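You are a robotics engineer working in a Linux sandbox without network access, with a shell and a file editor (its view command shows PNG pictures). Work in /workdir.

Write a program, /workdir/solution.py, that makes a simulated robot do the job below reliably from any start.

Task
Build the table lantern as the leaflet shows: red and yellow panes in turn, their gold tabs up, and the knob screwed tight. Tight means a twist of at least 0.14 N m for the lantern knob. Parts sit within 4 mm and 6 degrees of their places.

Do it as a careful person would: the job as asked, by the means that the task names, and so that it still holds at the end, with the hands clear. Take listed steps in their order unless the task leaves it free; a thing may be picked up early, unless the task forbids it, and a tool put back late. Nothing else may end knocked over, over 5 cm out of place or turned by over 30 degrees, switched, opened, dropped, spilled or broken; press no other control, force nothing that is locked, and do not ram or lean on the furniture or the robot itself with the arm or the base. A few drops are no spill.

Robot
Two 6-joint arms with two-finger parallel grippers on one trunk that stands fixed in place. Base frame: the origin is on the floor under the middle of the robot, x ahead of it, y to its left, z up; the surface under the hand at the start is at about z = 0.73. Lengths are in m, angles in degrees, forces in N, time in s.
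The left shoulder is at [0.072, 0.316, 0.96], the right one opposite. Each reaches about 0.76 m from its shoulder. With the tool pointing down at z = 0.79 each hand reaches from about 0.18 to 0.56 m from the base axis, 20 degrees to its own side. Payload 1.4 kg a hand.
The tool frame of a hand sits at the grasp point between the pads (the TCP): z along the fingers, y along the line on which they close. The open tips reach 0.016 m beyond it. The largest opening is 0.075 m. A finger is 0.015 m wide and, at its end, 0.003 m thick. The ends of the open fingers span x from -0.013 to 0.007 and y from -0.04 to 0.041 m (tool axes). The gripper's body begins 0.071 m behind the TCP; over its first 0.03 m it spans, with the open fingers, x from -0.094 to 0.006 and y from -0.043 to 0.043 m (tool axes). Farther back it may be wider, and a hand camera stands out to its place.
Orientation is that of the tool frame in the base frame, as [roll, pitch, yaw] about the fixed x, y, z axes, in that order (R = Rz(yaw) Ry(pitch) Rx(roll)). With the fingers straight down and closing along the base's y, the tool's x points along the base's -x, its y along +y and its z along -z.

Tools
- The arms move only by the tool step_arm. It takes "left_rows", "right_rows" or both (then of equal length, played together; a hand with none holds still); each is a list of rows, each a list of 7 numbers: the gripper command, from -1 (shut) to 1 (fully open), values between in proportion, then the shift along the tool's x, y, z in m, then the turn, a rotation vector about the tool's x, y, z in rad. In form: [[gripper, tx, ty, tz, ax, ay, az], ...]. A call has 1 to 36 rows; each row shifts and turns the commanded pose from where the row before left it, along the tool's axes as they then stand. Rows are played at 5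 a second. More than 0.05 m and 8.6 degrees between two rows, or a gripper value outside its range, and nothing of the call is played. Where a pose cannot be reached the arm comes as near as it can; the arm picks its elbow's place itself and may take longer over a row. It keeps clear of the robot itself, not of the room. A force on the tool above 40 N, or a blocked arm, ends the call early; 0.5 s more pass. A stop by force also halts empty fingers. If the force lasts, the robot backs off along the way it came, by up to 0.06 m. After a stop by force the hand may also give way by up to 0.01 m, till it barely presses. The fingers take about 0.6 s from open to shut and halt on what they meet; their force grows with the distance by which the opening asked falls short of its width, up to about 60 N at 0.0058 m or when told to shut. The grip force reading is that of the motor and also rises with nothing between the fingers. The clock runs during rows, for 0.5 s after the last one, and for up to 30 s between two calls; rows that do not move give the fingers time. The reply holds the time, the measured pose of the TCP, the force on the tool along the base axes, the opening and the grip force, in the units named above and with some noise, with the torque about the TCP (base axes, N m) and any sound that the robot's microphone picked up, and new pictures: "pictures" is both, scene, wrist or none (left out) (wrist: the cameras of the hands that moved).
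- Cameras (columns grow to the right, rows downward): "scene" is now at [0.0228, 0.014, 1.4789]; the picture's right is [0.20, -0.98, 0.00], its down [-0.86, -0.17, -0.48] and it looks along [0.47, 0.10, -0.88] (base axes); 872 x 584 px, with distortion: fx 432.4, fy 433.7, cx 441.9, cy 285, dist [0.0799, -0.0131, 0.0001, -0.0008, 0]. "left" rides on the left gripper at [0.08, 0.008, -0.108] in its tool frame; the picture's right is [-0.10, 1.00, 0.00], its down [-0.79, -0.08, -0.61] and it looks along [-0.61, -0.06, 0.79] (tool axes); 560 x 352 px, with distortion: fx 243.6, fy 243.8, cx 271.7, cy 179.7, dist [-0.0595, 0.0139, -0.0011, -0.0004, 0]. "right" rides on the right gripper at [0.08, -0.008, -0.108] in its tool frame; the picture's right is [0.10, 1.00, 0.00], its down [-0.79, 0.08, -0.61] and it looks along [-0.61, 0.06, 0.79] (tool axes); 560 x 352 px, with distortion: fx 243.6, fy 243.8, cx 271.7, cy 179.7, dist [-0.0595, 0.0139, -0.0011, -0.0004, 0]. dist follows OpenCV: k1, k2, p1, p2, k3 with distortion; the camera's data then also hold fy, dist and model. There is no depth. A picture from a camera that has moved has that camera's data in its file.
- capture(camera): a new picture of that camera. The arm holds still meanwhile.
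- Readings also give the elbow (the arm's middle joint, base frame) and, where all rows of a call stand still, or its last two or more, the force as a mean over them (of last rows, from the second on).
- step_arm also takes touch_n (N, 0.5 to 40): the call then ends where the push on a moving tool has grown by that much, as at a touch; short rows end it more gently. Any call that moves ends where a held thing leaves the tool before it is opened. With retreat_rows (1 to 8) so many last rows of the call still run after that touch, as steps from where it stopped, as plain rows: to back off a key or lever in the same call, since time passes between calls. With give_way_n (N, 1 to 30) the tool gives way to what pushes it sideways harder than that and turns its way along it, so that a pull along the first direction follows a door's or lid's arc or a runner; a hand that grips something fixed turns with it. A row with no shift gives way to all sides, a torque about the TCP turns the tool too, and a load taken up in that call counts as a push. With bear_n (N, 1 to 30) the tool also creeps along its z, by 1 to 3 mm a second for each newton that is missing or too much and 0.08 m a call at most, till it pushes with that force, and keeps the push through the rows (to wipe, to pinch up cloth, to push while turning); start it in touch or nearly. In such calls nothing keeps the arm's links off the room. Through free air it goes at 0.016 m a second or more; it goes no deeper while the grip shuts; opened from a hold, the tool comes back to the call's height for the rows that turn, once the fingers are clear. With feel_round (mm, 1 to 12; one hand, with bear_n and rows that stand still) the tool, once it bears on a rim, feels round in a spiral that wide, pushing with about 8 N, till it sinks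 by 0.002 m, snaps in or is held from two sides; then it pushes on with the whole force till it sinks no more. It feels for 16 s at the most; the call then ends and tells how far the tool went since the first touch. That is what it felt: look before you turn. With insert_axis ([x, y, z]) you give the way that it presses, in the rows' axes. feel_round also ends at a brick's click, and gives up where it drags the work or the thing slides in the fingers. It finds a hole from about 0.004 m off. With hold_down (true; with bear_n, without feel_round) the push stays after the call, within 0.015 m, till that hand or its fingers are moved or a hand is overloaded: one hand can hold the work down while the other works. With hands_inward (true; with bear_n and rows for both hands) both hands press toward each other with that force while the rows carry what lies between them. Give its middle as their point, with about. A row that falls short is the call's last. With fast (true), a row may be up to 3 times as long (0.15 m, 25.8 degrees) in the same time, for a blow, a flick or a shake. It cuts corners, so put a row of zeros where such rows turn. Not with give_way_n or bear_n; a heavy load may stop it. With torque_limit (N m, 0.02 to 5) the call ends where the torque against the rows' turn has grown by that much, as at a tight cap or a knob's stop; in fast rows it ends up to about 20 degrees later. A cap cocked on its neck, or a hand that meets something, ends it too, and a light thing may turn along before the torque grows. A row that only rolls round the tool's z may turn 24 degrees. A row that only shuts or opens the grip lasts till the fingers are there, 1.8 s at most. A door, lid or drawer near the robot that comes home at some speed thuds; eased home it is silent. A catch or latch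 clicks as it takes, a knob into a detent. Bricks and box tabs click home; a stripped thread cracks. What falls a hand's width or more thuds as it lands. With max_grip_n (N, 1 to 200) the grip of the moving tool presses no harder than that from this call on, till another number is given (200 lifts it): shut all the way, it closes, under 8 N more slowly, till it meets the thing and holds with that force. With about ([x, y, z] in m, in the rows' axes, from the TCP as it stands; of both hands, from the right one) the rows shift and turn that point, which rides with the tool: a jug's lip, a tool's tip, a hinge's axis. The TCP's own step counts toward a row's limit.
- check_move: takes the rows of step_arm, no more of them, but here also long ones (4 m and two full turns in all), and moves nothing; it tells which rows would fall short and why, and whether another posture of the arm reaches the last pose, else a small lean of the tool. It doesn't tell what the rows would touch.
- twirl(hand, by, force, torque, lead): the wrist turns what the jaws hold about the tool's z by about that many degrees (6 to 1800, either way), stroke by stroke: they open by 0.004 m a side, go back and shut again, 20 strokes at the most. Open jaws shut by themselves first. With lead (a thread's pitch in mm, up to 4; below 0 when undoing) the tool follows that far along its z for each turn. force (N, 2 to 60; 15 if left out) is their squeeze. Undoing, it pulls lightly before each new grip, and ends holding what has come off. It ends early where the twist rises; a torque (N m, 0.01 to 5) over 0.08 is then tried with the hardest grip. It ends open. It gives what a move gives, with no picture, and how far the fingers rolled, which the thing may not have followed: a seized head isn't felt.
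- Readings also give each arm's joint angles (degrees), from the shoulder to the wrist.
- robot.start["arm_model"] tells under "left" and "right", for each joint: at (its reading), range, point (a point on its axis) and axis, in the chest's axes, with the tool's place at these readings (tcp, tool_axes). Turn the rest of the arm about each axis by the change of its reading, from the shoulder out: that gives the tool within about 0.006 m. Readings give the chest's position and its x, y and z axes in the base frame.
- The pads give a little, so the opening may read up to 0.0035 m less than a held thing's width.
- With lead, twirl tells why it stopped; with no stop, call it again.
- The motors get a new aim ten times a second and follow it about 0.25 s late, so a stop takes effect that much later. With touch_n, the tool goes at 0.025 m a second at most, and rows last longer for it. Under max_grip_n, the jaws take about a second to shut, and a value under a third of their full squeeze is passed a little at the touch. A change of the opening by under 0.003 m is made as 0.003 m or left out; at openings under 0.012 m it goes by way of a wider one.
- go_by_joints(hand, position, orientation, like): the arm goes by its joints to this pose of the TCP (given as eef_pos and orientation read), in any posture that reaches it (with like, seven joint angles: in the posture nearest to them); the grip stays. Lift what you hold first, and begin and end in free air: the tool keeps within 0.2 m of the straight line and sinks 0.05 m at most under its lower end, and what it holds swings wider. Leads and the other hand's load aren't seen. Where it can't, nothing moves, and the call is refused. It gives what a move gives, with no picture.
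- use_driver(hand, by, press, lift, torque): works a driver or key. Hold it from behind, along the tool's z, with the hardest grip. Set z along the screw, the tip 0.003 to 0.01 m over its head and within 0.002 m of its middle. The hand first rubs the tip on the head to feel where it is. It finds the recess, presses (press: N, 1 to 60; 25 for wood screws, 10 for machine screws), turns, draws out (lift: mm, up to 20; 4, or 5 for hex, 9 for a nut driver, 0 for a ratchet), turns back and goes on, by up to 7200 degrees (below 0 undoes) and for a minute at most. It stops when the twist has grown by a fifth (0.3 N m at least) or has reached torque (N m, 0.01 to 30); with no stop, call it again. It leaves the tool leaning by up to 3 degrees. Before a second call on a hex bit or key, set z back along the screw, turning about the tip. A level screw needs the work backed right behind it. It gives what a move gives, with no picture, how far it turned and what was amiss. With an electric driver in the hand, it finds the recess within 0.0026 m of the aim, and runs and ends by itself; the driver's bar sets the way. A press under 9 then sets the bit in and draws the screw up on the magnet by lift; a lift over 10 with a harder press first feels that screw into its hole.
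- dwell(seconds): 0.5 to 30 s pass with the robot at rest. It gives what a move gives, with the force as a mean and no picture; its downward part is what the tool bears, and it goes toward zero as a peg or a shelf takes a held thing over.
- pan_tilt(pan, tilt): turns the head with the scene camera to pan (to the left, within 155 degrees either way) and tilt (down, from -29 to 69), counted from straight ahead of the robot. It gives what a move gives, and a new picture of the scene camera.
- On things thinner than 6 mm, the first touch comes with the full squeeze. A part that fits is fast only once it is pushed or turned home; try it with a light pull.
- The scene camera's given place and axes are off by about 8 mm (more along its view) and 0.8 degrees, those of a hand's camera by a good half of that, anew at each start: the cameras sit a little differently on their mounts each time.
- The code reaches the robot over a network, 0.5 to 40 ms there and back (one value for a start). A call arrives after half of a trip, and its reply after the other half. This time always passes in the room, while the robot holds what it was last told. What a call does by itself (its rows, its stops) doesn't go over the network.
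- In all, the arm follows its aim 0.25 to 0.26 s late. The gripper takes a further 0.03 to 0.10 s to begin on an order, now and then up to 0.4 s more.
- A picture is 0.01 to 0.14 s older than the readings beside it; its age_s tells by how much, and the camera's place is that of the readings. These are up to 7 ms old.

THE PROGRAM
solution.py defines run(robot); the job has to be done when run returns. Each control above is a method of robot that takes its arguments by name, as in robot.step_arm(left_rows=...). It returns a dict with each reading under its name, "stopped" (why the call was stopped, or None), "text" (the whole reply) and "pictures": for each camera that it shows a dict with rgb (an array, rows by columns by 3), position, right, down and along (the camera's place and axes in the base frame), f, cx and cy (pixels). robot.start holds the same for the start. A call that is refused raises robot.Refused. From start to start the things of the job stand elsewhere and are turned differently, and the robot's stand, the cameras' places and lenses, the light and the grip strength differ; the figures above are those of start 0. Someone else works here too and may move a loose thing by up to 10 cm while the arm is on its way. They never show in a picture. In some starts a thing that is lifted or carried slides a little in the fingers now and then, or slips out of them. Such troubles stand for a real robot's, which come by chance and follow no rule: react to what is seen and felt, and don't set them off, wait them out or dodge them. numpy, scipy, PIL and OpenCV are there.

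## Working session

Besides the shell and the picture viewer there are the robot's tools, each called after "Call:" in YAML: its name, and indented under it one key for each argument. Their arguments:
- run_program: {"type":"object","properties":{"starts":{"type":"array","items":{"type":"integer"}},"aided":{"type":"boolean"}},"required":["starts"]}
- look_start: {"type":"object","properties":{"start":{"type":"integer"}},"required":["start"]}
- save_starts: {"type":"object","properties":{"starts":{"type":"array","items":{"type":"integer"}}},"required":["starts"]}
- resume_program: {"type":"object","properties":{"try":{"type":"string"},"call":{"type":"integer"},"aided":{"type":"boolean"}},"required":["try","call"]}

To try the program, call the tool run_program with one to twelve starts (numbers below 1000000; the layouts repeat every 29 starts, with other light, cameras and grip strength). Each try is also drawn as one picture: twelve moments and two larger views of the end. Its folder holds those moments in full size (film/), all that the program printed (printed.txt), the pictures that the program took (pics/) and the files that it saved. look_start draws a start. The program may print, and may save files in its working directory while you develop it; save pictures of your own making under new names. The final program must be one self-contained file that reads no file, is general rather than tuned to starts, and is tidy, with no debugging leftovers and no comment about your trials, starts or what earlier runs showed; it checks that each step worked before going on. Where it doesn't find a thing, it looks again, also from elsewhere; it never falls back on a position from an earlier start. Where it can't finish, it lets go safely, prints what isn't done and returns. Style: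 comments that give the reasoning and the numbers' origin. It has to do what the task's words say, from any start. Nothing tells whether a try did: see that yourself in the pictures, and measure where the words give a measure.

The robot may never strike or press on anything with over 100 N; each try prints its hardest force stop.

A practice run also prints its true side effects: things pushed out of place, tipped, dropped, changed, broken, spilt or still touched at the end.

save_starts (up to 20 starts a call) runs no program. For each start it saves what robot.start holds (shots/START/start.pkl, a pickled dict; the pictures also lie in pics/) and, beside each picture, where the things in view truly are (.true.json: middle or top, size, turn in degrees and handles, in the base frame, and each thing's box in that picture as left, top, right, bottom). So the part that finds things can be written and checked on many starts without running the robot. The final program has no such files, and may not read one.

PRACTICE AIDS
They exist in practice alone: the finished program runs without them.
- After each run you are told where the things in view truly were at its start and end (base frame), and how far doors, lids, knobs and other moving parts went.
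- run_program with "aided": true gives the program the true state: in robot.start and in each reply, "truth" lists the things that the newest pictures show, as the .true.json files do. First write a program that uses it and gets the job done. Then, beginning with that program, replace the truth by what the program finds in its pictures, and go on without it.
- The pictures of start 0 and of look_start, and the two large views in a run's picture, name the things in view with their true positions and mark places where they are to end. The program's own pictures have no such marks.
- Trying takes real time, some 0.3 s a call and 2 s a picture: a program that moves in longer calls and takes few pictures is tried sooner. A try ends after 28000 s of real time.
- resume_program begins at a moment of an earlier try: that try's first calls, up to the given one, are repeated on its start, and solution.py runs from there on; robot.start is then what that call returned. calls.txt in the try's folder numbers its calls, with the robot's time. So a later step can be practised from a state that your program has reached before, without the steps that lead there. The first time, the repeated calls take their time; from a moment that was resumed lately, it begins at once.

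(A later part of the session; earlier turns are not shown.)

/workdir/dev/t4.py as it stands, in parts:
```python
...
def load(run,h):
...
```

```bash
cd /workdir; cat dev/hooks.py dev/events.py dev/playback.py dev/full.py dev/few.py dev/edit.py; cat /tmp/regen.py; ls -la runs/027*/ | head -80; ps aux | grep python | head
```

```text
# ======== development hooks (never part of the final program)
import pickle, time, os, sys, traceback
np.set_printoptions(precision=2,suppress=True,linewidth=170)
class Rec:
    def __init__(s,robot): s._r=robot; s.start=robot.start; s.Refused=robot.Refused; s.log=[('start',{},robot.start)]; s.n=0; s.t=0; s.truth={}
    def __getattr__(s,name):
        if name.startswith('_'): raise AttributeError(name)
        def call(**kw):
            s.n+=1
            try: r=getattr(s._r,name)(**kw)
            except s.Refused as e: say('REFUSED',name,str(e)[:300]); raise
            s.t=r.get('time_s',s.t)
            s.log.append((name,kw,{**r,'_n':s.n,'pictures':{c:{k:v for k,v in p.items() if k!='rgb'} for c,p in (r.get('pictures') or {}).items()}}))
            if r.get('pictures'): s.truth[s.n]=r.get('truth',[])
            if r.get('stopped'): say('   STOPPED',name,r['stopped'])
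            if 'sound' in r['text']: say('   SOUND',[l for l in r['text'].split('\n') if 'sound' in l])
            return r
        return call
REC=[None]; LOGF=[None]; DEPTH=[0]; CPS=[]
def say(*a):
    if LOGF[0] is None: LOGF[0]=open('dev.txt','w')
    print('[%d %.0fs]'%((REC[0].n,REC[0].t) if REC[0] else (0,0)),*a,file=LOGF[0],flush=True)
def mmv(v): return (np.asarray(v)/MM).round(1)
def show(T): return '%s yaw %.1f tilt %.1f'%(mmv(T[:3,3]),yaw_of(T)/DEG,tilt_of(T)/DEG)
def label(job,t): return t.name+(str(job.things.index(t)%6) if t.name in('pane','post') else '')
def brief(job,a):
    if isinstance(a,Part): return label(job,a)
    if isinstance(a,Arm): return a.side
    if isinstance(a,Thing): return a.name
    if isinstance(a,Plan): return 'plan(%s w%.0f)'%(a.arm.side,a.grip.width/MM)
    if isinstance(a,np.ndarray): return show(a) if a.shape==(4,4) else str(mmv(a)) if a.shape==(3,) else '.'
    if isinstance(a,list): return '['+' '.join(brief(job,x) for x in a[:7] if isinstance(x,Thing))+']'
    if isinstance(a,float): return '%.4g'%a
    return str(a)[:20] if isinstance(a,(int,bool,np.bool_,type(None))) else '.'
def traced(name,after=None):
    f=getattr(Job,name)
    def g(job,*a,**k):
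        say('  '*DEPTH[0]+'>',name,*[brief(job,x) for x in a]); DEPTH[0]+=1
        try: r=f(job,*a,**k)
        except Trouble as e:
            if not getattr(e,'said',0): say('TROUBLE in',name,e); e.said=1
            raise
        finally: DEPTH[0]-=1
        if after: say('  '*DEPTH[0]+'<',name,after(job,r,*a))
        return r
    setattr(Job,name,g)
def _rel(job,r,thing,base,seat): return '%s rel %s'%(r,(step_between(base.world()@seat,thing.world())/spread(1,1)).round(1))
for _n in 'get_ready place_foot shunt add_one screw withdraw recover finish take let_go put_down park peer'.split(): traced(_n)
traced('insert',_rel); traced('sink',_rel)
traced('watch',lambda job,r,arm,target,*a:'%s q %s d %.2f'%(r,(arm.q/DEG).round(),np.linalg.norm(arm.camera.world()[:3,3]-target)))
traced('find',lambda job,r,v,c,t:'%s %s'%(r,show(t.world())))
traced('turn',lambda job,r,arm,*a:'at %d proud %.1f gap %.1f twist %.2f idle %.2f tight %s'%(r,(job.knob.T[2,3]-job.BOSS)/MM,arm.gap/MM,arm.twist,np.median(job.idle_twists),job.tight))
def _settle(job,arm,T,points,tol,f=Job.settle):
    n=REC[0].n; a=mmv((apply(T,points)-apply(arm.world(),points)).mean(axis=0)); f(job,arm,T,points,tol); m=apply(T,points)-apply(arm.world(),points)
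    say('  '*DEPTH[0]+'settle',a,'->',mmv(m.mean(axis=0)),'max %.1f'%(np.abs(m[:,:2]).max()/MM),'in',REC[0].n-n)
Job.settle=_settle
def _shut(job,arm,sq,f=Job.shut_jaws): f(job,arm,sq); say('  '*DEPTH[0]+'shut',sq,'gap %.1f'%(arm.gap/MM))
Job.shut_jaws=_shut
def _line(job,arm,T,*a,f=Job.line,**k):
    f(job,arm,T,*a,**k); r=REC[0].log[-1][2]
    say('  '*DEPTH[0]+'line to',mmv(T[:3,3]),'miss',(gap_between(T,arm.world())/spread(1,1)).round(1),'F',np.round(r[arm.side+'_contact_force']),'w %.1f gap %.1f'%(arm.weight,arm.gap/MM))
Job.line=_line
def _pic(job,camera,f=Job.picture):
    v=f(job,camera); v.n=REC[0].n; return v
Job.picture=_pic
OBS=[]; MID=dict(post=70.5,pane=76.5,crown=6,foot=20,candle=47,roof=49.5)
def _match(job,view,camera,things,share,*a,f=Job.match,**k):
    T0,J=job.forecast(camera,things[0]); sd=np.sqrt(np.diag(J@job.belief.cover@J.T)); fit=f(job,view,camera,things,share,*a,**k)
    n=getattr(view,'n',REC[0].n)
    if fit.length:
        OBS.append(dict(n=n,cam=camera.name,names=[label(job,t) for t in things],rel=[inv(things[0].world())@t.world() for t in things],T0=T0,T=fit.pose(),share=fit.share,length=fit.length,sd=sd,camT=camera.world(),finding='guess' in k))
        if len(things)>1 and 'guess' not in k: say('       orient',camera.name,'share %.2f len %d'%(fit.share,fit.length),(fit.step/spread(1,1)).round(1))
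    return fit
Job.match=_match
def _locate(job,views,thing,f=Job.locate):
    k=len(OBS); before=thing.world(); r=f(job,views,thing); obs=OBS[k:]; err=''
    if obs:
        ts=[t for c,v in views for t in REC[0].truth.get(getattr(v,'n',REC[0].n),[]) if thing.name in t['name']]
        if ts and thing.name in MID:
            m=apply(thing.world(),mm(0,0,MID[thing.name])); t=min(ts,key=lambda t:np.linalg.norm(t['centre']-m)); err='| est-true %s'%mmv(m-t['centre'])
        say('       see',label(job,thing),r,' '.join('%s#%d %.2f/%d'%(o['cam'][0],o['n'],o['share'],o['length']) for o in obs),'d',(gap_between(before,thing.world())/spread(1,1)).round(1),err)
    return r
Job.locate=_locate
_SHARED={id(v):('kind',k) for k,v in KINDS.items()}; _SHARED.update({id(v.shape):('shape',k) for k,v in KINDS.items()})
class _P(pickle.Pickler):
    def persistent_id(s,o):
        if isinstance(o,Rec): return 'robot'
        if isinstance(o,type) and globals().get(o.__name__) is o: return 'class:'+o.__name__
        if id(o) in _SHARED: return '%s:%s'%_SHARED[id(o)]
def dump():
    pickle.dump(REC[0].log,open('log.pkl','wb')); pickle.dump(OBS,open('obs.pkl','wb')); pickle.dump(dict(CPS),open('cps.pkl','wb'))
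def checkpoint(job):
    import io,zlib
    f=io.BytesIO(); _P(f).dump(job); CPS.append((REC[0].n,zlib.compress(f.getvalue()))); say('CHECKPOINT',REC[0].n,'cpu %.0f'%time.process_time())
def restore(run,n):
    import io,zlib
    class U(pickle.Unpickler):
        def persistent_load(s,p):
            if p=='robot': return REC[0]
            k,v=p.split(':'); return globals()[v] if k=='class' else KINDS[v] if k=='kind' else KINDS[v].shape
    job=U(io.BytesIO(zlib.decompress(pickle.load(open('/workdir/runs/%s/cps.pkl'%run,'rb'))[n]))).load()
    if REC[0]: REC[0].n=n
    return job
def _attempt(job,*a,f=Job.attempt): checkpoint(job); return f(job,*a)
Job.attempt=_attempt
def harness(body):
    def run(robot):
        REC[0]=Rec(robot); LOGF[0]=None; OBS.clear(); CPS.clear(); DEPTH[0]=0; t=time.time(); c=time.process_time()
        try: body(REC[0])
        except Exception: say(traceback.format_exc()); print(traceback.format_exc()[-600:])
        finally:
            say('END real %.0f s, cpu %.0f s'%(time.time()-t,time.process_time()-c)); dump()
    return run

# ---- perception events, for offline replay (dev/rp.py)
EV=[]; EVD=[0]; JOB=[None]
def _ix(t): return JOB[0].things.index(t)
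def recorded(cls,name,enc,nest=True):
    f=getattr(cls,name)
    def g(self,*a,**k):
        if isinstance(self,Job): JOB[0]=self
        if EVD[0]==0 and JOB[0] is not None: EV.append((name,REC[0].n,*enc(self,*a,**k)))
        EVD[0]+=nest
        try: return f(self,*a,**k)
        finally: EVD[0]-=nest
    setattr(cls,name,g)
def _vn(v): return getattr(v,'n',REC[0].n)
recorded(Job,'note',lambda s,arm,reply,path=():(arm.side,list(path)))
recorded(Job,'look',lambda s,cams,things:([c.name for c in cams],[_ix(t) for t in things]))
recorded(Job,'picture',lambda s,c:(c.name,))
recorded(Job,'survey',lambda s,v,c:(_vn(v),c.name))
recorded(Job,'find',lambda s,v,c,t:(_vn(v),c.name,_ix(t)))
recorded(Job,'locate',lambda s,views,t:([(c.name,_vn(v)) for c,v in views],_ix(t)))
recorded(Job,'find_table',lambda s:())
recorded(Job,'see_fingers',lambda s,arm,v:(arm.side,))
recorded(Job,'count_in',lambda s,parts:([_ix(t) for t in parts],))
recorded(Job,'sink',lambda s,t,base,seat:(_ix(t),_ix(base),seat),False)
recorded(Part,'seat',lambda s,parent,T:(_ix(s),_ix(parent),T))
recorded(Part,'lay',lambda s,T,a,b:(_ix(s),T,a,b))
recorded(Part,'lose',lambda s:(_ix(s),))
recorded(Belief,'loosen',lambda s,block,cover:(block,cover))
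def _gi(t,grip): return [g.width for g in list(t.kind.grips)+list(t.kind.side_grips) if True].index(grip.width) if tilt_of(t.world())<1 else len(t.kind.grips)
if hasattr(Job,'grasped'): recorded(Job,'grasped',lambda s,t,plan:(_ix(t),plan.arm.side,_gi(t,plan.grip),plan.hold))
else:
    def _take(job,t,plan,f=Job.take): job._plan=plan; f(job,t,plan)
    Job.take=_take
    recorded(Thing,'pass_to',lambda t,*a:(_ix(t),JOB[0]._plan.arm.side,_gi(t,JOB[0]._plan.grip),JOB[0]._plan.hold))
def dump(f=dump): f(); pickle.dump(EV,open('ev.pkl','wb')); EV.clear(); JOB[0]=None
# a robot that answers from the log of a run
import pickle,glob,os,cv2
class Playback:
    class Refused(Exception): pass
    def __init__(s,run,n=0):
        s.run='/workdir/runs/'+run; log=pickle.load(open(s.run+'/log.pkl','rb')); s.start=log[0][2]; s.n=n
        s.by={r['_n']:(name,r) for name,kw,r in log[1:]}; s.file={}
        files=sorted(glob.glob(s.run+'/pics/*.png'),key=lambda f:int(os.path.basename(f).split('_')[0]))
        for c in('left','right','scene'):
            ns=[n for n,(name,r) in sorted(s.by.items()) if c in r['pictures']]
            for n,f in zip(ns[::-1],[f for f in files if f.endswith('_%s.png'%c)][::-1]): s.file[n]=f
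    def reply(s,n):
        name,r=s.by[n]
        return {**r,'pictures':{c:{**p,'rgb':cv2.imread(s.file[n])[...,::-1].copy()} for c,p in r['pictures'].items()}}
    def __getattr__(s,name):
        if name.startswith('_'): raise AttributeError(name)
        def call(**kw):
            s.n+=1
            assert s.by[s.n][0]==name,('diverged',s.n,name,s.by[s.n][0])
            return s.reply(s.n)
        return call
run=harness(run)
def _recover(job,f=Job.recover):
    job.nrec=getattr(job,'nrec',0)+1
    if job.nrec>2: raise RuntimeError('too many troubles')
    f(job)
Job.recover=_recover
def sub(f,a,b):
    f='/workdir/src/'+f+'.py' if '/' not in f else f
    s=open(f).read(); assert s.count(a)==1,(f,s.count(a),a); open(f,'w').write(s.replace(a,b))
def between(f,a,b,new):
    f='/workdir/src/'+f+'.py' if '/' not in f else f
    s=open(f).read(); i=s.index(a); j=s.index(b,i+1) if b else len(s); open(f,'w').write(s[:i]+new+s[j:])
import sys,os,shutil; sys.path.insert(0,'/workdir/dev')
from playback import Playback
for r in sys.argv[1:]:
    os.makedirs('/tmp/rg/'+r,exist_ok=True); os.chdir('/tmp/rg/'+r)
    G={'__name__':'sol'}; exec(open('/workdir/runs/%s/solution.py'%r).read()+open('/workdir/dev/events.py').read(),G)
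    G['run'](Playback(r)); shutil.copy('ev.pkl','/workdir/runs/'+r)
runs/027_start0/:
total 9292
drwxr-xr-x  4 agent agent    4096 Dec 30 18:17 .
drwxr-xr-x 57 agent agent    4096 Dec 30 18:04 ..
-rw-r--r--  1 agent agent    6084 Jan  1  1970 calls.txt
-rw-r--r--  1 agent agent 2629619 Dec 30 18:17 cps.pkl
-rw-r--r--  1 agent agent   78352 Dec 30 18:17 dev.txt
drwxr-xr-x  2 agent agent    4096 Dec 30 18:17 film
-rw-r--r--  1 agent agent 1658941 Jan  1  1970 film.png
-rw-r--r--  1 agent agent 3909936 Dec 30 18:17 log.pkl
-rw-r--r--  1 agent agent 1069091 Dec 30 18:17 obs.pkl
drwxr-xr-x  2 agent agent   12288 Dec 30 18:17 pics
-rw-r--r--  1 agent agent     784 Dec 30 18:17 printed.txt
-rw-r--r--  1 agent agent  113403 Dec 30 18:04 solution.py

runs/027_start2/:
total 10344
drwxr-xr-x  4 agent agent    4096 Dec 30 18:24 .
drwxr-xr-x 57 agent agent    4096 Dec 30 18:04 ..
-rw-r--r--  1 agent agent    9230 Jan  1  1970 calls.txt
-rw-r--r--  1 agent agent 2633027 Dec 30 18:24 cps.pkl
-rw-r--r--  1 agent agent  104992 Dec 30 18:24 dev.txt
drwxr-xr-x  2 agent agent    4096 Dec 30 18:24 film
-rw-r--r--  1 agent agent 1618603 Jan  1  1970 film.png
-rw-r--r--  1 agent agent 4532649 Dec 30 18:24 log.pkl
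-rw-r--r--  1 agent agent 1526728 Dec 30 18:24 obs.pkl
drwxr-xr-x  2 agent agent   20480 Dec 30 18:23 pics
-rw-r--r--  1 agent agent     733 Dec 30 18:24 printed.txt
-rw-r--r--  1 agent agent  113403 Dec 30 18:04 solution.py

runs/027_start27/:
total 13644
drwxr-xr-x  4 agent agent    4096 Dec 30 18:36 .
drwxr-xr-x 57 agent agent    4096 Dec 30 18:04 ..
-rw-r--r--  1 agent agent   14309 Jan  1  1970 calls.txt
-rw-r--r--  1 agent agent 4332076 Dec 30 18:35 cps.pkl
-rw-r--r--  1 agent agent  140304 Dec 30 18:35 dev.txt
drwxr-xr-x  2 agent agent    4096 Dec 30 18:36 film
-rw-r--r--  1 agent agent 1662636 Jan  1  1970 film.png
-rw-r--r--  1 agent agent 5504282 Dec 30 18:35 log.pkl
-rw-r--r--  1 agent agent 2153390 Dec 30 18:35 obs.pkl
drwxr-xr-x  2 agent agent   20480 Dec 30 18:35 pics
-rw-r--r--  1 agent agent     716 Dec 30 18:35 printed.txt
-rw-r--r--  1 agent agent  113403 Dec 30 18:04 solution.py

runs/027_start8/:
total 11384
drwxr-xr-x  4 agent agent    4096 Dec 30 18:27 .
drwxr-xr-x 57 agent agent    4096 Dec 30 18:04 ..
-rw-r--r--  1 agent agent   10893 Jan  1  1970 calls.txt
-rw-r--r--  1 agent agent 3185802 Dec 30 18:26 cps.pkl
-rw-r--r--  1 agent agent  116025 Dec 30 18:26 dev.txt
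drwxr-xr-x  2 agent agent    4096 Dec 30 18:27 film
-rw-r--r--  1 agent agent 1645529 Jan  1  1970 film.png
-rw-r--r--  1 agent agent 4839861 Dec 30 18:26 log.pkl
-rw-r--r--  1 agent agent 1694502 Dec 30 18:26 obs.pkl
drwxr-xr-x  2 agent agent   20480 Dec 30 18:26 pics
-rw-r--r--  1 agent agent     733 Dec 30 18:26 printed.txt
-rw-r--r--  1 agent agent  113403 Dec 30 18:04 solution.py
agent     7968  0.0  0.0   4320  2644 ?        S    18:44   0:00 grep python
```

```bash
cd /workdir; cat dev/sim.py dev/st.py dev/lg.sh dev/ov.py dev/lib.py dev/tr.py
```

```text
# kinematic dry run of the job's planning with perfect eyes
import sys; sys.path.insert(0,'/workdir/dev')
from lib import *
import traceback
V=int(os.environ.get('V',0))
class Bot:
    class Refused(Exception): pass
    def __init__(s,start):
        s.start=start; s.T={k:read_pose(start,k) for k in('left','right')}; s.gap={k:0.075 for k in s.T}; s.t=0; s.n=0; s.pics=0; s.twist=0.1; s.worst=(1,'')
    def reply(s):
        r={'stopped':None,'text':''}; s.n+=1
        for k,T in s.T.items():
            r[k+'_eef_pos']=T[:3,3]; r[k+'_orientation']=Rotation.from_matrix(T[:3,:3]).as_euler('xyz',degrees=True); r[k+'_finger_gap']=s.gap[k]; r[k+'_wrist_torque']=[0,0,s.twist]
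        return r
    def go_by_joints(s,**k): return s.reply()
    def step_arm(s,**kw):
        for k in s.T:
            for row in kw.get(k+'_rows',[]):
                assert np.linalg.norm(row[1:4])<=0.05 and np.linalg.norm(row[4:])<=8.6*DEG
                s.T[k]=nudge(s.T[k],np.array(row[1:])); s.t+=0.2
                if row[0]>-1: s.gap[k]=(row[0]+1)/2*0.075
                elif 'max_grip_n' in kw: s.gap[k]=s.width-0.0012
        s.t+=0.5
        return s.reply()
Arm.sag=lambda s,q:np.zeros(6)
class Sim(Job):
    def __init__(c,s):
        super().__init__(Bot(shot(s))); c.s=s; c.notes=[]; c.strokes=0
        for a in c.arms: a.lead*=0; a.errors*=0
    def reveal(c):
        F=pickle.load(open('/workdir/view/found/%d.pkl'%c.s,'rb')); c.table=F[0][2]
        for t,(n,lost,T) in zip(c.things,F[1:]):
            if lost: T=pose([0.19,0.06,TABLE],90*DEG*Z)@lying(14,18)
            if t.parent is None: t.lay(T,1,1)
        for p,y in zip(c.panes,(0,1,1,0,0,1)): p.tints=[y]
    def find_table(c): c.reveal()
    def adapt(c,*a): pass
    def see_fingers(c,*a): pass
    def picture(c,cam): c.robot.pics+=1
    def survey(c,*a): pass
    def find(c,*a): return True
    def locate(c,v,t): return True
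    def take(c,t,plan):
        c.robot.width=plan.grip.width; T=t.world()@plan.hold
        c.say('take',t.name,plan.arm.side,'w%.0f'%(plan.grip.width/MM),'tilt %.0f'%(180-tilt_of(T)/DEG),'room %.0f'%(plan.arm.linkage.room(plan.arm.joints_for(T))/DEG),'clear %.1f'%(c.clearance(plan.arm,plan.arm.joints_for(T),c.fixtures(t),plan.grip.opening)/MM))
        super().take(t,plan)
    def say(c,*a):
        if V: print('   %4.0fs cpu %3.0f'%(c.robot.t,time.process_time()-c.t0),*a,flush=True)
    def insert(c,t,base,seat):
        a=t.parent; q=a.joints_for(raised(base.world()@seat,t.kind.joint.rest)@inv(t.T)); room=min(a.linkage.room(a.joints_for(raised(base.world()@seat,h)@inv(t.T))) for h in c.heights(t))
        cl=c.clearance(a,q,c.fixtures(),a.holding.opening,False)/MM
        c.say('  insert room %.0f clear %.1f'%(room/DEG,cl))
        c.notes.append('%s%s%.0f/%.0f'%(t.name[:2],a.side[0].upper(),180-tilt_of(a.world(q))/DEG,room/DEG)+('!%.1f'%cl if cl<2 else ''))
        super().insert(t,base,seat)
    def put_down(c,t,goal):
        c.notes.append('[%s->%s]'%(t.name,(goal[:2,3]/MM).round().astype(int))); c.say('  put down',goal[:3,3]); super().put_down(t,goal)
    def watch(c,arm,*a,**k):
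        q=arm.q; r=super().watch(arm,*a,**k)
        if not r: c.notes.append('(blind)')
        if not r or np.abs(arm.q-q).max()>0.01: c.say('  watch',arm.side,r,(arm.q/DEG).round(),'d %.2f'%np.linalg.norm(arm.camera.world()[:3,3]-a[0]))
        return r
    def convenience(c,feet):
        r=super().convenience(feet)
        if len(feet)==1: c.notes.append('foot%s conv %.1f'%((feet[0,:2,3]/MM).round().astype(int),r[0]/DEG))
        else: c.notes.append('best %.1f of %d'%(r.max()/DEG,len(r)))
        return r
    def shut_jaws(c,arm,sq):
        if c.knob.fitted:
            c.robot.width=0.028; c.strokes+=1
            if c.strokes==1: c.notes.append('screw%s %.0f'%(arm.side[0].upper(),c.stroke(arm,c.knob.world()[None,:3,3])[1][0]/DEG))
            if c.strokes>1: c.robot.twist=0.5
        super().shut_jaws(arm,sq)
if __name__=='__main__':
  for s in map(int,sys.argv[1:]):
    c=Sim(s); c.t0=time.process_time()
    try: c.build(); c.finish()
    except Trouble as e: c.notes.append('GAVE UP %s %s'%(e,c.undone()))
    print(s,'sim %.0f cpu %.0f calls %d pics %d'%(c.robot.t,time.process_time()-c.t0,c.robot.n,c.robot.pics),' '.join(c.notes),flush=True)
# per insertion: tries, settle calls, time
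import sys,re,glob
for run in sorted(sum((glob.glob('/workdir/runs/%s*'%a) for a in sys.argv[1:]),[])):
    out=[]; cur=None
    for l in open(run+'/dev.txt'):
        m=re.match(r'\[(\d+) (\d+)s\]\s+(.*)',l)
        if not m: continue
        n,t,b=int(m[1]),int(m[2]),m[3]
        if b.startswith('> take'): w=b.split()[-1].strip('w)'); side=b.split('(')[1][0].upper()
        if b.startswith('> insert'): cur=[b.split()[2][:2]+side+(w if b.split()[2][:2]=='pa' else '')+'@%d'%n,'',0]; out.append(cur)
        if cur and b.startswith('< sink'): cur[1]+='+' if 'True' in b else '-'
        if cur and b.startswith('settle'): cur[2]+=int(b.split()[-1])
        if b.startswith('< insert'): cur=None
        if b.startswith('TROUBLE'): out.append(['<%d %s>'%(n,b[11:]),'',0]); cur=None
        if b.startswith('> shunt') or b.startswith('> put_down') or b.startswith('> screw'): out.append(['[%s@%d]'%(b[2:].split(' [')[0],n),'',0])
        if b.startswith('< turn'): out.append(['t%s/%s'%(b.split()[5],b.split()[9]),'',0])
        if b.startswith('END'): out.append([b+' sim %d'%t,'',0])
    print(run.split('/')[-1],' '.join(a+b+(str(c) if c else '') for a,b,c in out))
#!/bin/sh
# lg.sh RUN from to [pattern of 'see' lines to keep]
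awk -v a=$2 -v b=$3 -v p="${4:-NOTHING}" '{n=substr($1,2)+0} n>=a && n<=b && ($3!="see" || $4 ~ p)' /workdir/runs/$1/dev.txt | sed -E 's/ +/ /g; s/\[ /[/g; s/ \]/]/g; s/-0\.([] ])/0\1/g; s/([0-9])\.([] ])/\1\2/g' | cut -c1-${W:-200}
# overlay of the observations of a run: python3 dev/ov.py RUN N... -> view/ov.png  (S=scale, RAW=1 no overlay, PRE=1 forecasts, C=cols)
import sys; sys.path.insert(0,'/workdir/dev')
from lib import *
def rundir(r): return sorted(glob.glob('/workdir/runs/'+r+('' if '_' in r else '*')))[0]
def pics_of(run):
    log=pickle.load(open(run+'/log.pkl','rb')); files=sorted(glob.glob(run+'/pics/*.png'),key=lambda f:int(os.path.basename(f).split('_')[0]))
    out={}
    byc={c:[f for f in files if f.endswith('_'+c+'.png') and not os.path.basename(f).startswith('000')] for c in ('left','right','scene')}
    seq={c:[] for c in byc}
    for name,kw,r in log[1:]:
        for c,p in (r.get('pictures') or {}).items(): seq[c].append((r.get('_n'),p))
    for c in byc:
        for (n,p),f in zip(seq[c][::-1],byc[c][::-1]): out[n]=(f,p)
    return out
def view_of(f,p): return View({**p,'rgb':cv2.imread(f)[...,::-1]})
if __name__=='__main__':
    run=rundir(sys.argv[1]); P=pics_of(run); obs=pickle.load(open(run+'/obs.pkl','rb'))
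    ims=[]; s=float(os.environ.get('S',1.5))
    for n in map(int,sys.argv[2:]):
        v=view_of(*P[n]); last={}
        for o in obs:
            if o['n']==n and (len(o['names'])==1 and not o['finding'] or os.environ.get('ALL')):
                for nm,rel in zip(o['names'],o['rel']): last[nm]=o['T0' if os.environ.get('PRE') else 'T']@rel
        items=[] if os.environ.get('RAW') else [(KINDS[k.rstrip('0123456789')].shape,T) for k,T in last.items()]
        box=eval(os.environ.get('BOX','None'))
        ims.append(draw(v,items,box=box,s=s,flip='scene' not in P[n][0]))
    mont(ims,int(os.environ.get('C',2 if len(ims)>1 else 1)),'/workdir/view/ov.png',labels=sys.argv[2:])
import sys,pickle,glob,json,os,time
sys.path.insert(0,'/workdir/dev')
SRC=sorted(glob.glob('/workdir/src/*.py'))
for f in SRC: exec(compile(open(f).read(),f,'exec'))
from mont import mont
np.set_printoptions(precision=4,suppress=True,linewidth=190)
def draw(view,items,box=None,s=2,gamma=0.7,flip=False,hiders=(),skin=()):
    img=(255*view.rgb**gamma).astype('uint8')[...,::-1]
    x0,y0,x1,y1=box if box is not None else (0,0,view.width,view.height); x0=max(int(x0),0);y0=max(int(y0),0);x1=int(x1);y1=int(y1)
    img=cv2.resize(img[y0:y1,x0:x1],None,fx=s,fy=s,interpolation=cv2.INTER_CUBIC)
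    def dots(P,c):
        for u in (view.project(P)-[x0,y0]+0.5)*s-0.5: cv2.circle(img,(int(round(u[0]*8)),int(round(u[1]*8))),7 if s>2 else 3,c,-1,cv2.LINE_AA,3)
    for i,(sh,T) in enumerate(items):
        p,t=visible_edges(view,sh,T,[(a,b,-0.0003) for j,(a,b) in enumerate(items) if j!=i]+list(hiders))
        dots(apply(T,p),[(0,255,0),(255,255,0),(255,0,255)][i%3])
    for sh,T in skin:
        P=apply(T,sh.skin); dots(P[P[:,2]>0.03],(0,255,255))
    return img[::-1,::-1].copy() if flip else img
def shot(s): return pickle.load(open(f'/workdir/shots/{s}/start.pkl','rb'))
def shot_truth(s): return json.load(open(glob.glob(f'/workdir/shots/{s}/pics/*scene.true.json')[0]))['things']
# changes of the truth over an aided run: python3 dev/tr.py RUN name [mm]
import sys,pickle,numpy as np
log=pickle.load(open('/workdir/runs/%s/log.pkl'%sys.argv[1],'rb')); last={}; thr=float(sys.argv[3]) if len(sys.argv)>3 else 2
for name,kw,r in log:
    for t in r.get('truth') or []:
        if sys.argv[2] in t['name']:
            c=np.array(t['centre'])*1000; L=last.setdefault(t['name'],[])
            if not any(np.abs(c-p).max()<thr and abs(t['yaw']-y)<2 for p,y,n in L[-(1 if sys.argv[2] not in('pane','post') else 99):]):
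                print(r.get('_n'),t['name'],c,t['yaw'],t['tilt']); L.append((c,t['yaw'],r.get('_n')))
```

```bash
cd /workdir; cp -r src src_v3; python3 dev/st.py 027; python3 - <<'E'
import pickle
log=pickle.load(open('/workdir/runs/027_start0/log.pkl','rb'))
print(log[5][2]['text'][:1500]); print(list(log[5][2].keys()))
for name,kw,r in log:
    if name=='go_by_joints': print(r['_n'],r['time_s'],kw)
E
sed -n 1,12p runs/027_start0/calls.txt
```

```text
027_start0 caR@27+4 poL@64+2 poL@98+1 poL@131+2 poL@164+2 poL@196+1 poL@228+3 crR@264-+ <290 add_one the panes do not show as three red and three yellow> <297 add_one the panes do not show as three red and three yellow> <301 add_one the panes do not show as three red and three yellow> END real 788 s, cpu 187 s sim 520
027_start2 caR@28------36 <98 insert the candle does not go into its seat> caR@109+2 poL@143+2 poL@177--+10 poL@231+1 poL@264+3 poL@299------21 <353 insert the post does not go into its seat> poL@362+1 poL@396+ crR@431+ <453 add_one the pane does not show from near> END real 1176 s, cpu 274 s sim 782
027_start27 caL@30+2 poL@64+3 poL@97+1 poL@130+2 poL@163+3 poL@199-+11 poL@248+2 crL@286+2 paL5@322+5 paL5@363+4 paL60@401+12 paL60@446-----+25 paL60@530+1 paL60@568+2 roR@608-+7 <640 insert the crown is not where it was> roL@661 <664 insert the crown is not where it was> roL@672+3 <694 add_one the roof does not sit right> END real 1880 s, cpu 372 s sim 1200
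027_start8 [put_down foot@26] caL@47+2 poL@80+2 poL@113+3 poL@147+2 poL@181+3 poL@215+2 poL@248+1 crR@282+ paL5@315+3 paL5@357------17 <408 insert the pane does not go into its seat> paL5@416------28 <477 insert the pane does not go into its seat> paL5@485------16 <534 insert the pane does not go into its seat> END real 1331 s, cpu 275 s sim 839
time_s: 13.1
left_eef_pos: [0.1549, 0.3929, 1.0493]
left_orientation: [-179.8, 25.7, -134.9]
left_contact_force: [1.0, -0.1, 2.7]
left_wrist_torque: [0.01, 0.02, 0.05]
left_finger_gap: 0.0749
left_grasp_force: 0.0
left_joint angles: [-44.4, -40.5, 0.0, 114.8, 80.0, 90.1, 0.6]
left_elbow: [-0.0479, 0.194, 1.1611]
right_eef_pos: [0.1553, -0.396, 1.0497]
right_orientation: [179.8, 26.5, 134.6]
right_contact_force: [1.6, 0.7, 2.3]
right_wrist_torque: [-0.05, -0.01, -0.09]
right_finger_gap: 0.0749
right_grasp_force: 0.1
right_joint angles: [-45.5, -40.7, 0.0, 114.9, 79.2, 89.7, -0.1]
right_elbow: [-0.047, -0.1921, 1.1601]
chest position: [-0.0001, -0.0, 0.96]
chest axes: [[1.0, 0.0, 0.0], [0.0, 1.0, 0.0], [0.0, 0.0, 1.0]]
head pan, tilt: [-0.1, 57.9]
['stopped', 'text', 'time_s', 'left_eef_pos', 'left_orientation', 'left_contact_force', 'left_wrist_torque', 'left_finger_gap', 'left_grasp_force', 'left_joint angles', 'left_elbow', 'right_eef_pos', 'right_orientation', 'right_contact_force', 'right_wrist_torque', 'right_finger_gap', 'right_grasp_force', 'right_joint angles', 'right_elbow', 'chest position', 'chest axes', 'head pan, tilt', 'truth', 'pictures', '_n']
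1 1.8 {'hand': 'left', 'position': [0.1829, 0.5341, 1.0173999999999999], 'orientation': [179.3, -0.30000000000000676, -179.6]}
2 2.5 {'hand': 'right', 'position': [0.2725, -0.028200000000000038, 0.9826999999999999], 'orientation': [-179.89999999999998, 0.4000000000000006, -179.7]}
291 498.2 {'hand': 'left', 'position': [0.34086185819343545, 0.23232431481268334, 1.0607550627903355], 'orientation': [-174.18873568535417, 39.4151809630231, 110.35084845095929]}
292 499.0 {'hand': 'right', 'position': [0.32079999999999986, 0.0715999999999999, 0.9305], 'orientation': [177.59999999999997, 18.89999999999998, -85.6]}
298 519.0 {'hand': 'left', 'position': [0.15079999999999996, 0.3922999999999999, 1.0489], 'orientation': [179.89999999999998, 25.500000000000018, -134.7]}
299 519.7 {'hand': 'right', 'position': [0.15239999999999998, -0.3929999999999999, 1.0471999999999997], 'orientation': [-179.6, 25.300000000000004, 134.89999999999998]}
1 1.8 s go_by_joints
2 2.5 s go_by_joints
3 8.7 s step_arm
4 11.9 s step_arm
5 13.1 s pan_tilt
6 48.5 s step_arm
7 48.6 s capture
8 56.0 s step_arm
9 56.0 s capture
10 62.0 s step_arm
11 69.9 s step_arm
12 69.9 s capture
```

```bash
cd /workdir; cat dev/fr4.py; grep -n "see pane" runs/027_start0/dev.txt | sed -E 's/ +/ /g' | grep -v True | cut -c1-120 | tail -20; grep -n "find" runs/027_start0/dev.txt | grep "<" | sed -E 's/ +/ /g' | tail -12
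```

```text
import pickle,numpy as np
np.set_printoptions(precision=2,suppress=True,linewidth=200); DEG=np.pi/180
D=pickle.load(open('/tmp/fr.pkl','rb')); NA=1+max(s['arm'] for s in D)
W={None:0,'post':.3,'pane':.3,'candle':.6,'crown':.8,'roof':2.5,'foot':8,'knob':.3}
def rfit(A,y,lam):
    w=np.ones(len(y))
    for _ in range(8):
        x=np.linalg.solve((A.T*w)@A+np.diag(lam),(A.T*w)@y); r=y-A@x; w=1/(1+(r/0.25)**2)
    return x,r
for j in range(6):
    S=[s for s in D if abs(s['q'][j]-s['q0'][j])>0.15*DEG and (s['q'][j]-s['q0'][j])*s['last'][j]>0 and s['held']!='foot']
    y=np.array([s['qc'][j]-s['q'][j] for s in S])/DEG; d=np.sign([s['last'][j] for s in S]); tau=np.array([s['tau'][j] for s in S]); arm=np.eye(NA)[[s['arm'] for s in S]]
    load=np.array([W[s['held']]*s['sag'][j] for s in S])/DEG; v=np.clip(np.array([s['last'][j] for s in S])/DEG,-15,15); small=np.exp(-np.abs([s['q'][j]-s['q0'][j] for s in S])/DEG/1.0)
    t0=tau-tau.mean(); q=np.array([s['q'][j] for s in S])
    base=[arm,arm*d[:,None]]
    out=[]
    for name,ex in (('base',[load]),('+fr|tau|',[load,d*np.abs(tau)]),('+v',[load,d*np.abs(tau),v,d*small]),('+tau',[load,d*np.abs(tau),v,d*small,tau]),('+armtau',[load,d*np.abs(tau),v,d*small,tau,arm*t0[:,None]])):
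        A=np.column_stack(base+ex); lam=np.r_[np.full(2*NA,.01),np.full(A.shape[1]-2*NA,.01)]
        x,r=rfit(A,y,lam); out.append('%s %.3f/%.2f'%(name,1.48*np.median(np.abs(r)),r.std()))
        if name=='+tau': keep=x
    print('j',j,len(S),'tau %.1f±%.1f'%(tau.mean(),tau.std()),*out); print('    bias',keep[:NA],'fric',keep[NA:2*NA],'load,f|t|,v,small,tau',keep[2*NA:].round(3),'armtau',x[-NA:])
102:[14 76s] see pane4 None r#14 0.99/46 d [0. 0. 0. 0. 0. 0.] | est-true [ 5.8 -2.5 0.2]
198:[52 147s] see pane0 None s#52 0.73/45 d [0. 0. 0. 0. 0. 0.] | est-true [ 4. -5.7 -1. ]
8:[5 13s] < find True [391.4 87.6 730. ] yaw -24.9 tilt 0.0
10:[5 13s] < find True [ 654.1 -374. 730. ] yaw -11.7 tilt 0.0
12:[5 13s] < find True [ 364.3 -203.9 730. ] yaw -14.7 tilt 0.0
14:[5 13s] < find True [474.1 478.3 730. ] yaw 62.8 tilt 0.0
16:[5 13s] < find True [432.7 314.1 730. ] yaw -0.3 tilt 0.0
18:[5 13s] < find True [580. 130.7 730. ] yaw -14.5 tilt 0.0
32:[5 13s] < find True [ 595.6 -191.3 730. ] yaw 0.0 tilt 0.0
34:[5 13s] < find True [ 384.5 -424.8 744. ] yaw 88.3 tilt 90.0
```

```bash
cd /workdir; export OMP_NUM_THREADS=1 OPENBLAS_NUM_THREADS=1; cat > /tmp/t.py <<'E'
import sys,pickle
G={'__name__':'sol'}; exec(open('/workdir/runs/027_start0/solution.py').read(),G)
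for r in ['027_start0','027_start2','027_start27','027_start8']:
    ns=sorted(pickle.load(open('/workdir/runs/%s/cps.pkl'%r,'rb'))); job=G['restore'](r,ns[-1]); print(r,ns[-1])
    for p in job.panes: print('  ',len(p.tints),[round(float(t),2) for t in p.tints[:14]])
E
python3 /tmp/t.py; W=150 sh dev/lg.sh 027_start2 28 60 candle | head -50
```

```text
027_start0 289
   4 [0.73, 0.7, 0.68, 0.73]
   3 [0.27, 0.26, 0.18]
   2 [0.2, 0.5]
   1 [0.69]
   2 [0.69, 0.79]
   2 [0.37, 0.68]
027_start2 450
   12 [0.75, 0.73, 0.72, 0.74, 0.75, 0.75, 0.75, 0.74, 0.76, 0.74, 0.74, 0.75]
   12 [0.25, 0.17, 0.41, 0.22, 0.22, 0.23, 0.23, 0.22, 0.22, 0.25, 0.24, 0.24]
   13 [0.23, 0.2, 0.22, 0.22, 0.22, 0.22, 1.01, 1.02, 1.01, 1.01, 1.01, 1.0, 1.01]
   13 [0.77, 0.74, 0.76, 0.76, 0.76, 0.76, 0.94, 0.94, 0.94, 0.94, 0.94, 0.94, 0.94]
   9 [0.74, 0.72, 0.74, 0.74, 0.74, 0.74, 0.74, 0.74, 0.74]
   9 [0.28, 0.29, 0.28, 0.28, 0.28, 0.28, 0.27, 0.27, 0.28]
027_start27 594
   10 [0.71, 0.73, 0.71, 0.71, 0.76, 0.76, 0.74, 0.73, 0.69, 0.68]
   11 [0.24, 0.22, 0.21, 0.33, 0.32, 0.65, 0.32, 0.64, 0.31, 0.33, 0.33]
   32 [0.24, 0.25, 0.23, 0.33, 0.36, 0.31, 0.34, 0.21, 0.29, 0.35, 0.21, 0.27, 0.33, 0.22]
   13 [0.71, 0.74, 0.71, 0.76, 0.75, 0.8, 0.77, 0.79, 0.77, 0.8, 0.75, 0.79, 0.75]
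   11 [0.69, 0.69, 0.69, 0.84, 0.83, 0.84, 0.83, 0.77, 0.77, 0.77, 0.78]
   11 [0.31, 0.29, 0.28, 0.31, 0.34, 0.32, 0.33, 0.27, 0.32, 0.29, 0.3]
027_start8 344
   8 [0.23, 0.36, 0.27, 0.32, 0.45, 0.34, 0.32, 0.31]
   4 [0.69, 0.68, 0.69, 0.69]
   4 [0.7, 0.73, 0.7, 0.69]
   4 [0.18, 0.23, 0.47, 0.43]
   5 [0.17, 0.19, 0.21, 0.42, 0.2]
   4 [0.7, 0.73, 0.67, 0.72]
[28 120s] > insert candle foot [0 0 26.5] yaw -15.0 tilt 0.0
[31 120s] see candle True l#29 0.75/115 r#30 0.55/290 l#29 0.90/121 r#30 0.68/283 d [1.5 1.8 -0.5 -0.2 1.2 0] | est-true [-0.9 -4.3 0.6]
[32 124s] line to [434.4 27.3 838.2] miss [0.6 0.9 2.5 0 -0.1 -0.1] F [0 -1 -1] w 0.8 gap 37.1
[35 124s] see candle True l#33 0.83/123 r#34 0.58/283 l#33 0.90/121 r#34 0.58/284 d [0 0 0.1 0 0 0] | est-true [-1.5 -4.2 0.2]
[38 131s] settle [-0.7 -1.1 -4] -> [0.5 0.7 0.7] max 0.7 in 3
[38 131s] > sink candle foot [0 0 26.5] yaw -15.0 tilt 0.0
[39 132s] line to [434.3 27.4 827.1] miss [0.4 0.7 2.1 0.4 -0.1 -0.2] F [1 2 4] w 0.8 gap 37.1
[40 134s] line to [434.3 27.4 823.3] miss [0.5 0.7 5.3 0.2 -0.2 0] F [1 3 4] w 0.8 gap 37.1
[40 134s] < sink False rel [0.8 0.8 7.5 0.2 -0.2 0]
[41 136s] line to [434.3 27.4 838.1] miss [-0.2 0.9 0.1 0 0.2 0] F [-1 -1 -4] w 1.4 gap 37.1
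[44 136s] see candle True l#42 0.77/124 r#43 0.71/283 l#42 0.84/123 r#43 0.67/286 d [0.2 0.1 0.3 0.1 -0.1 0] | est-true [-1.7 -3.7 0.3]
[55 151s] settle [-0.2 -0.7 -2.2] -> [-1 -1.1 -0.9] max 1.1 in 11
[55 151s] > sink candle foot [0 0 26.5] yaw -15.0 tilt 0.0
[56 153s] line to [434.2 27.4 826.9] miss [2.4 2.9 5.2 0.7 -0.6 0.1] F [-3 -3 2] w 1.4 gap 37.1
[56 153s] < sink False rel [3.6 3 11.3 0.5 -0.7 0.1]
[57 155s] line to [434.2 27.4 837.9] miss [3.2 2.2 3.2 0.3 -0.4 -0.2] F [4 4 -3] w 1.8 gap 37.1
[60 155s] see candle True l#58 0.82/122 r#59 0.64/283 l#58 0.90/121 r#59 0.66/283 d [-0.1 -0.1 0 0 0 0.1] | est-true [-1.3 -4.8 0.1]
```

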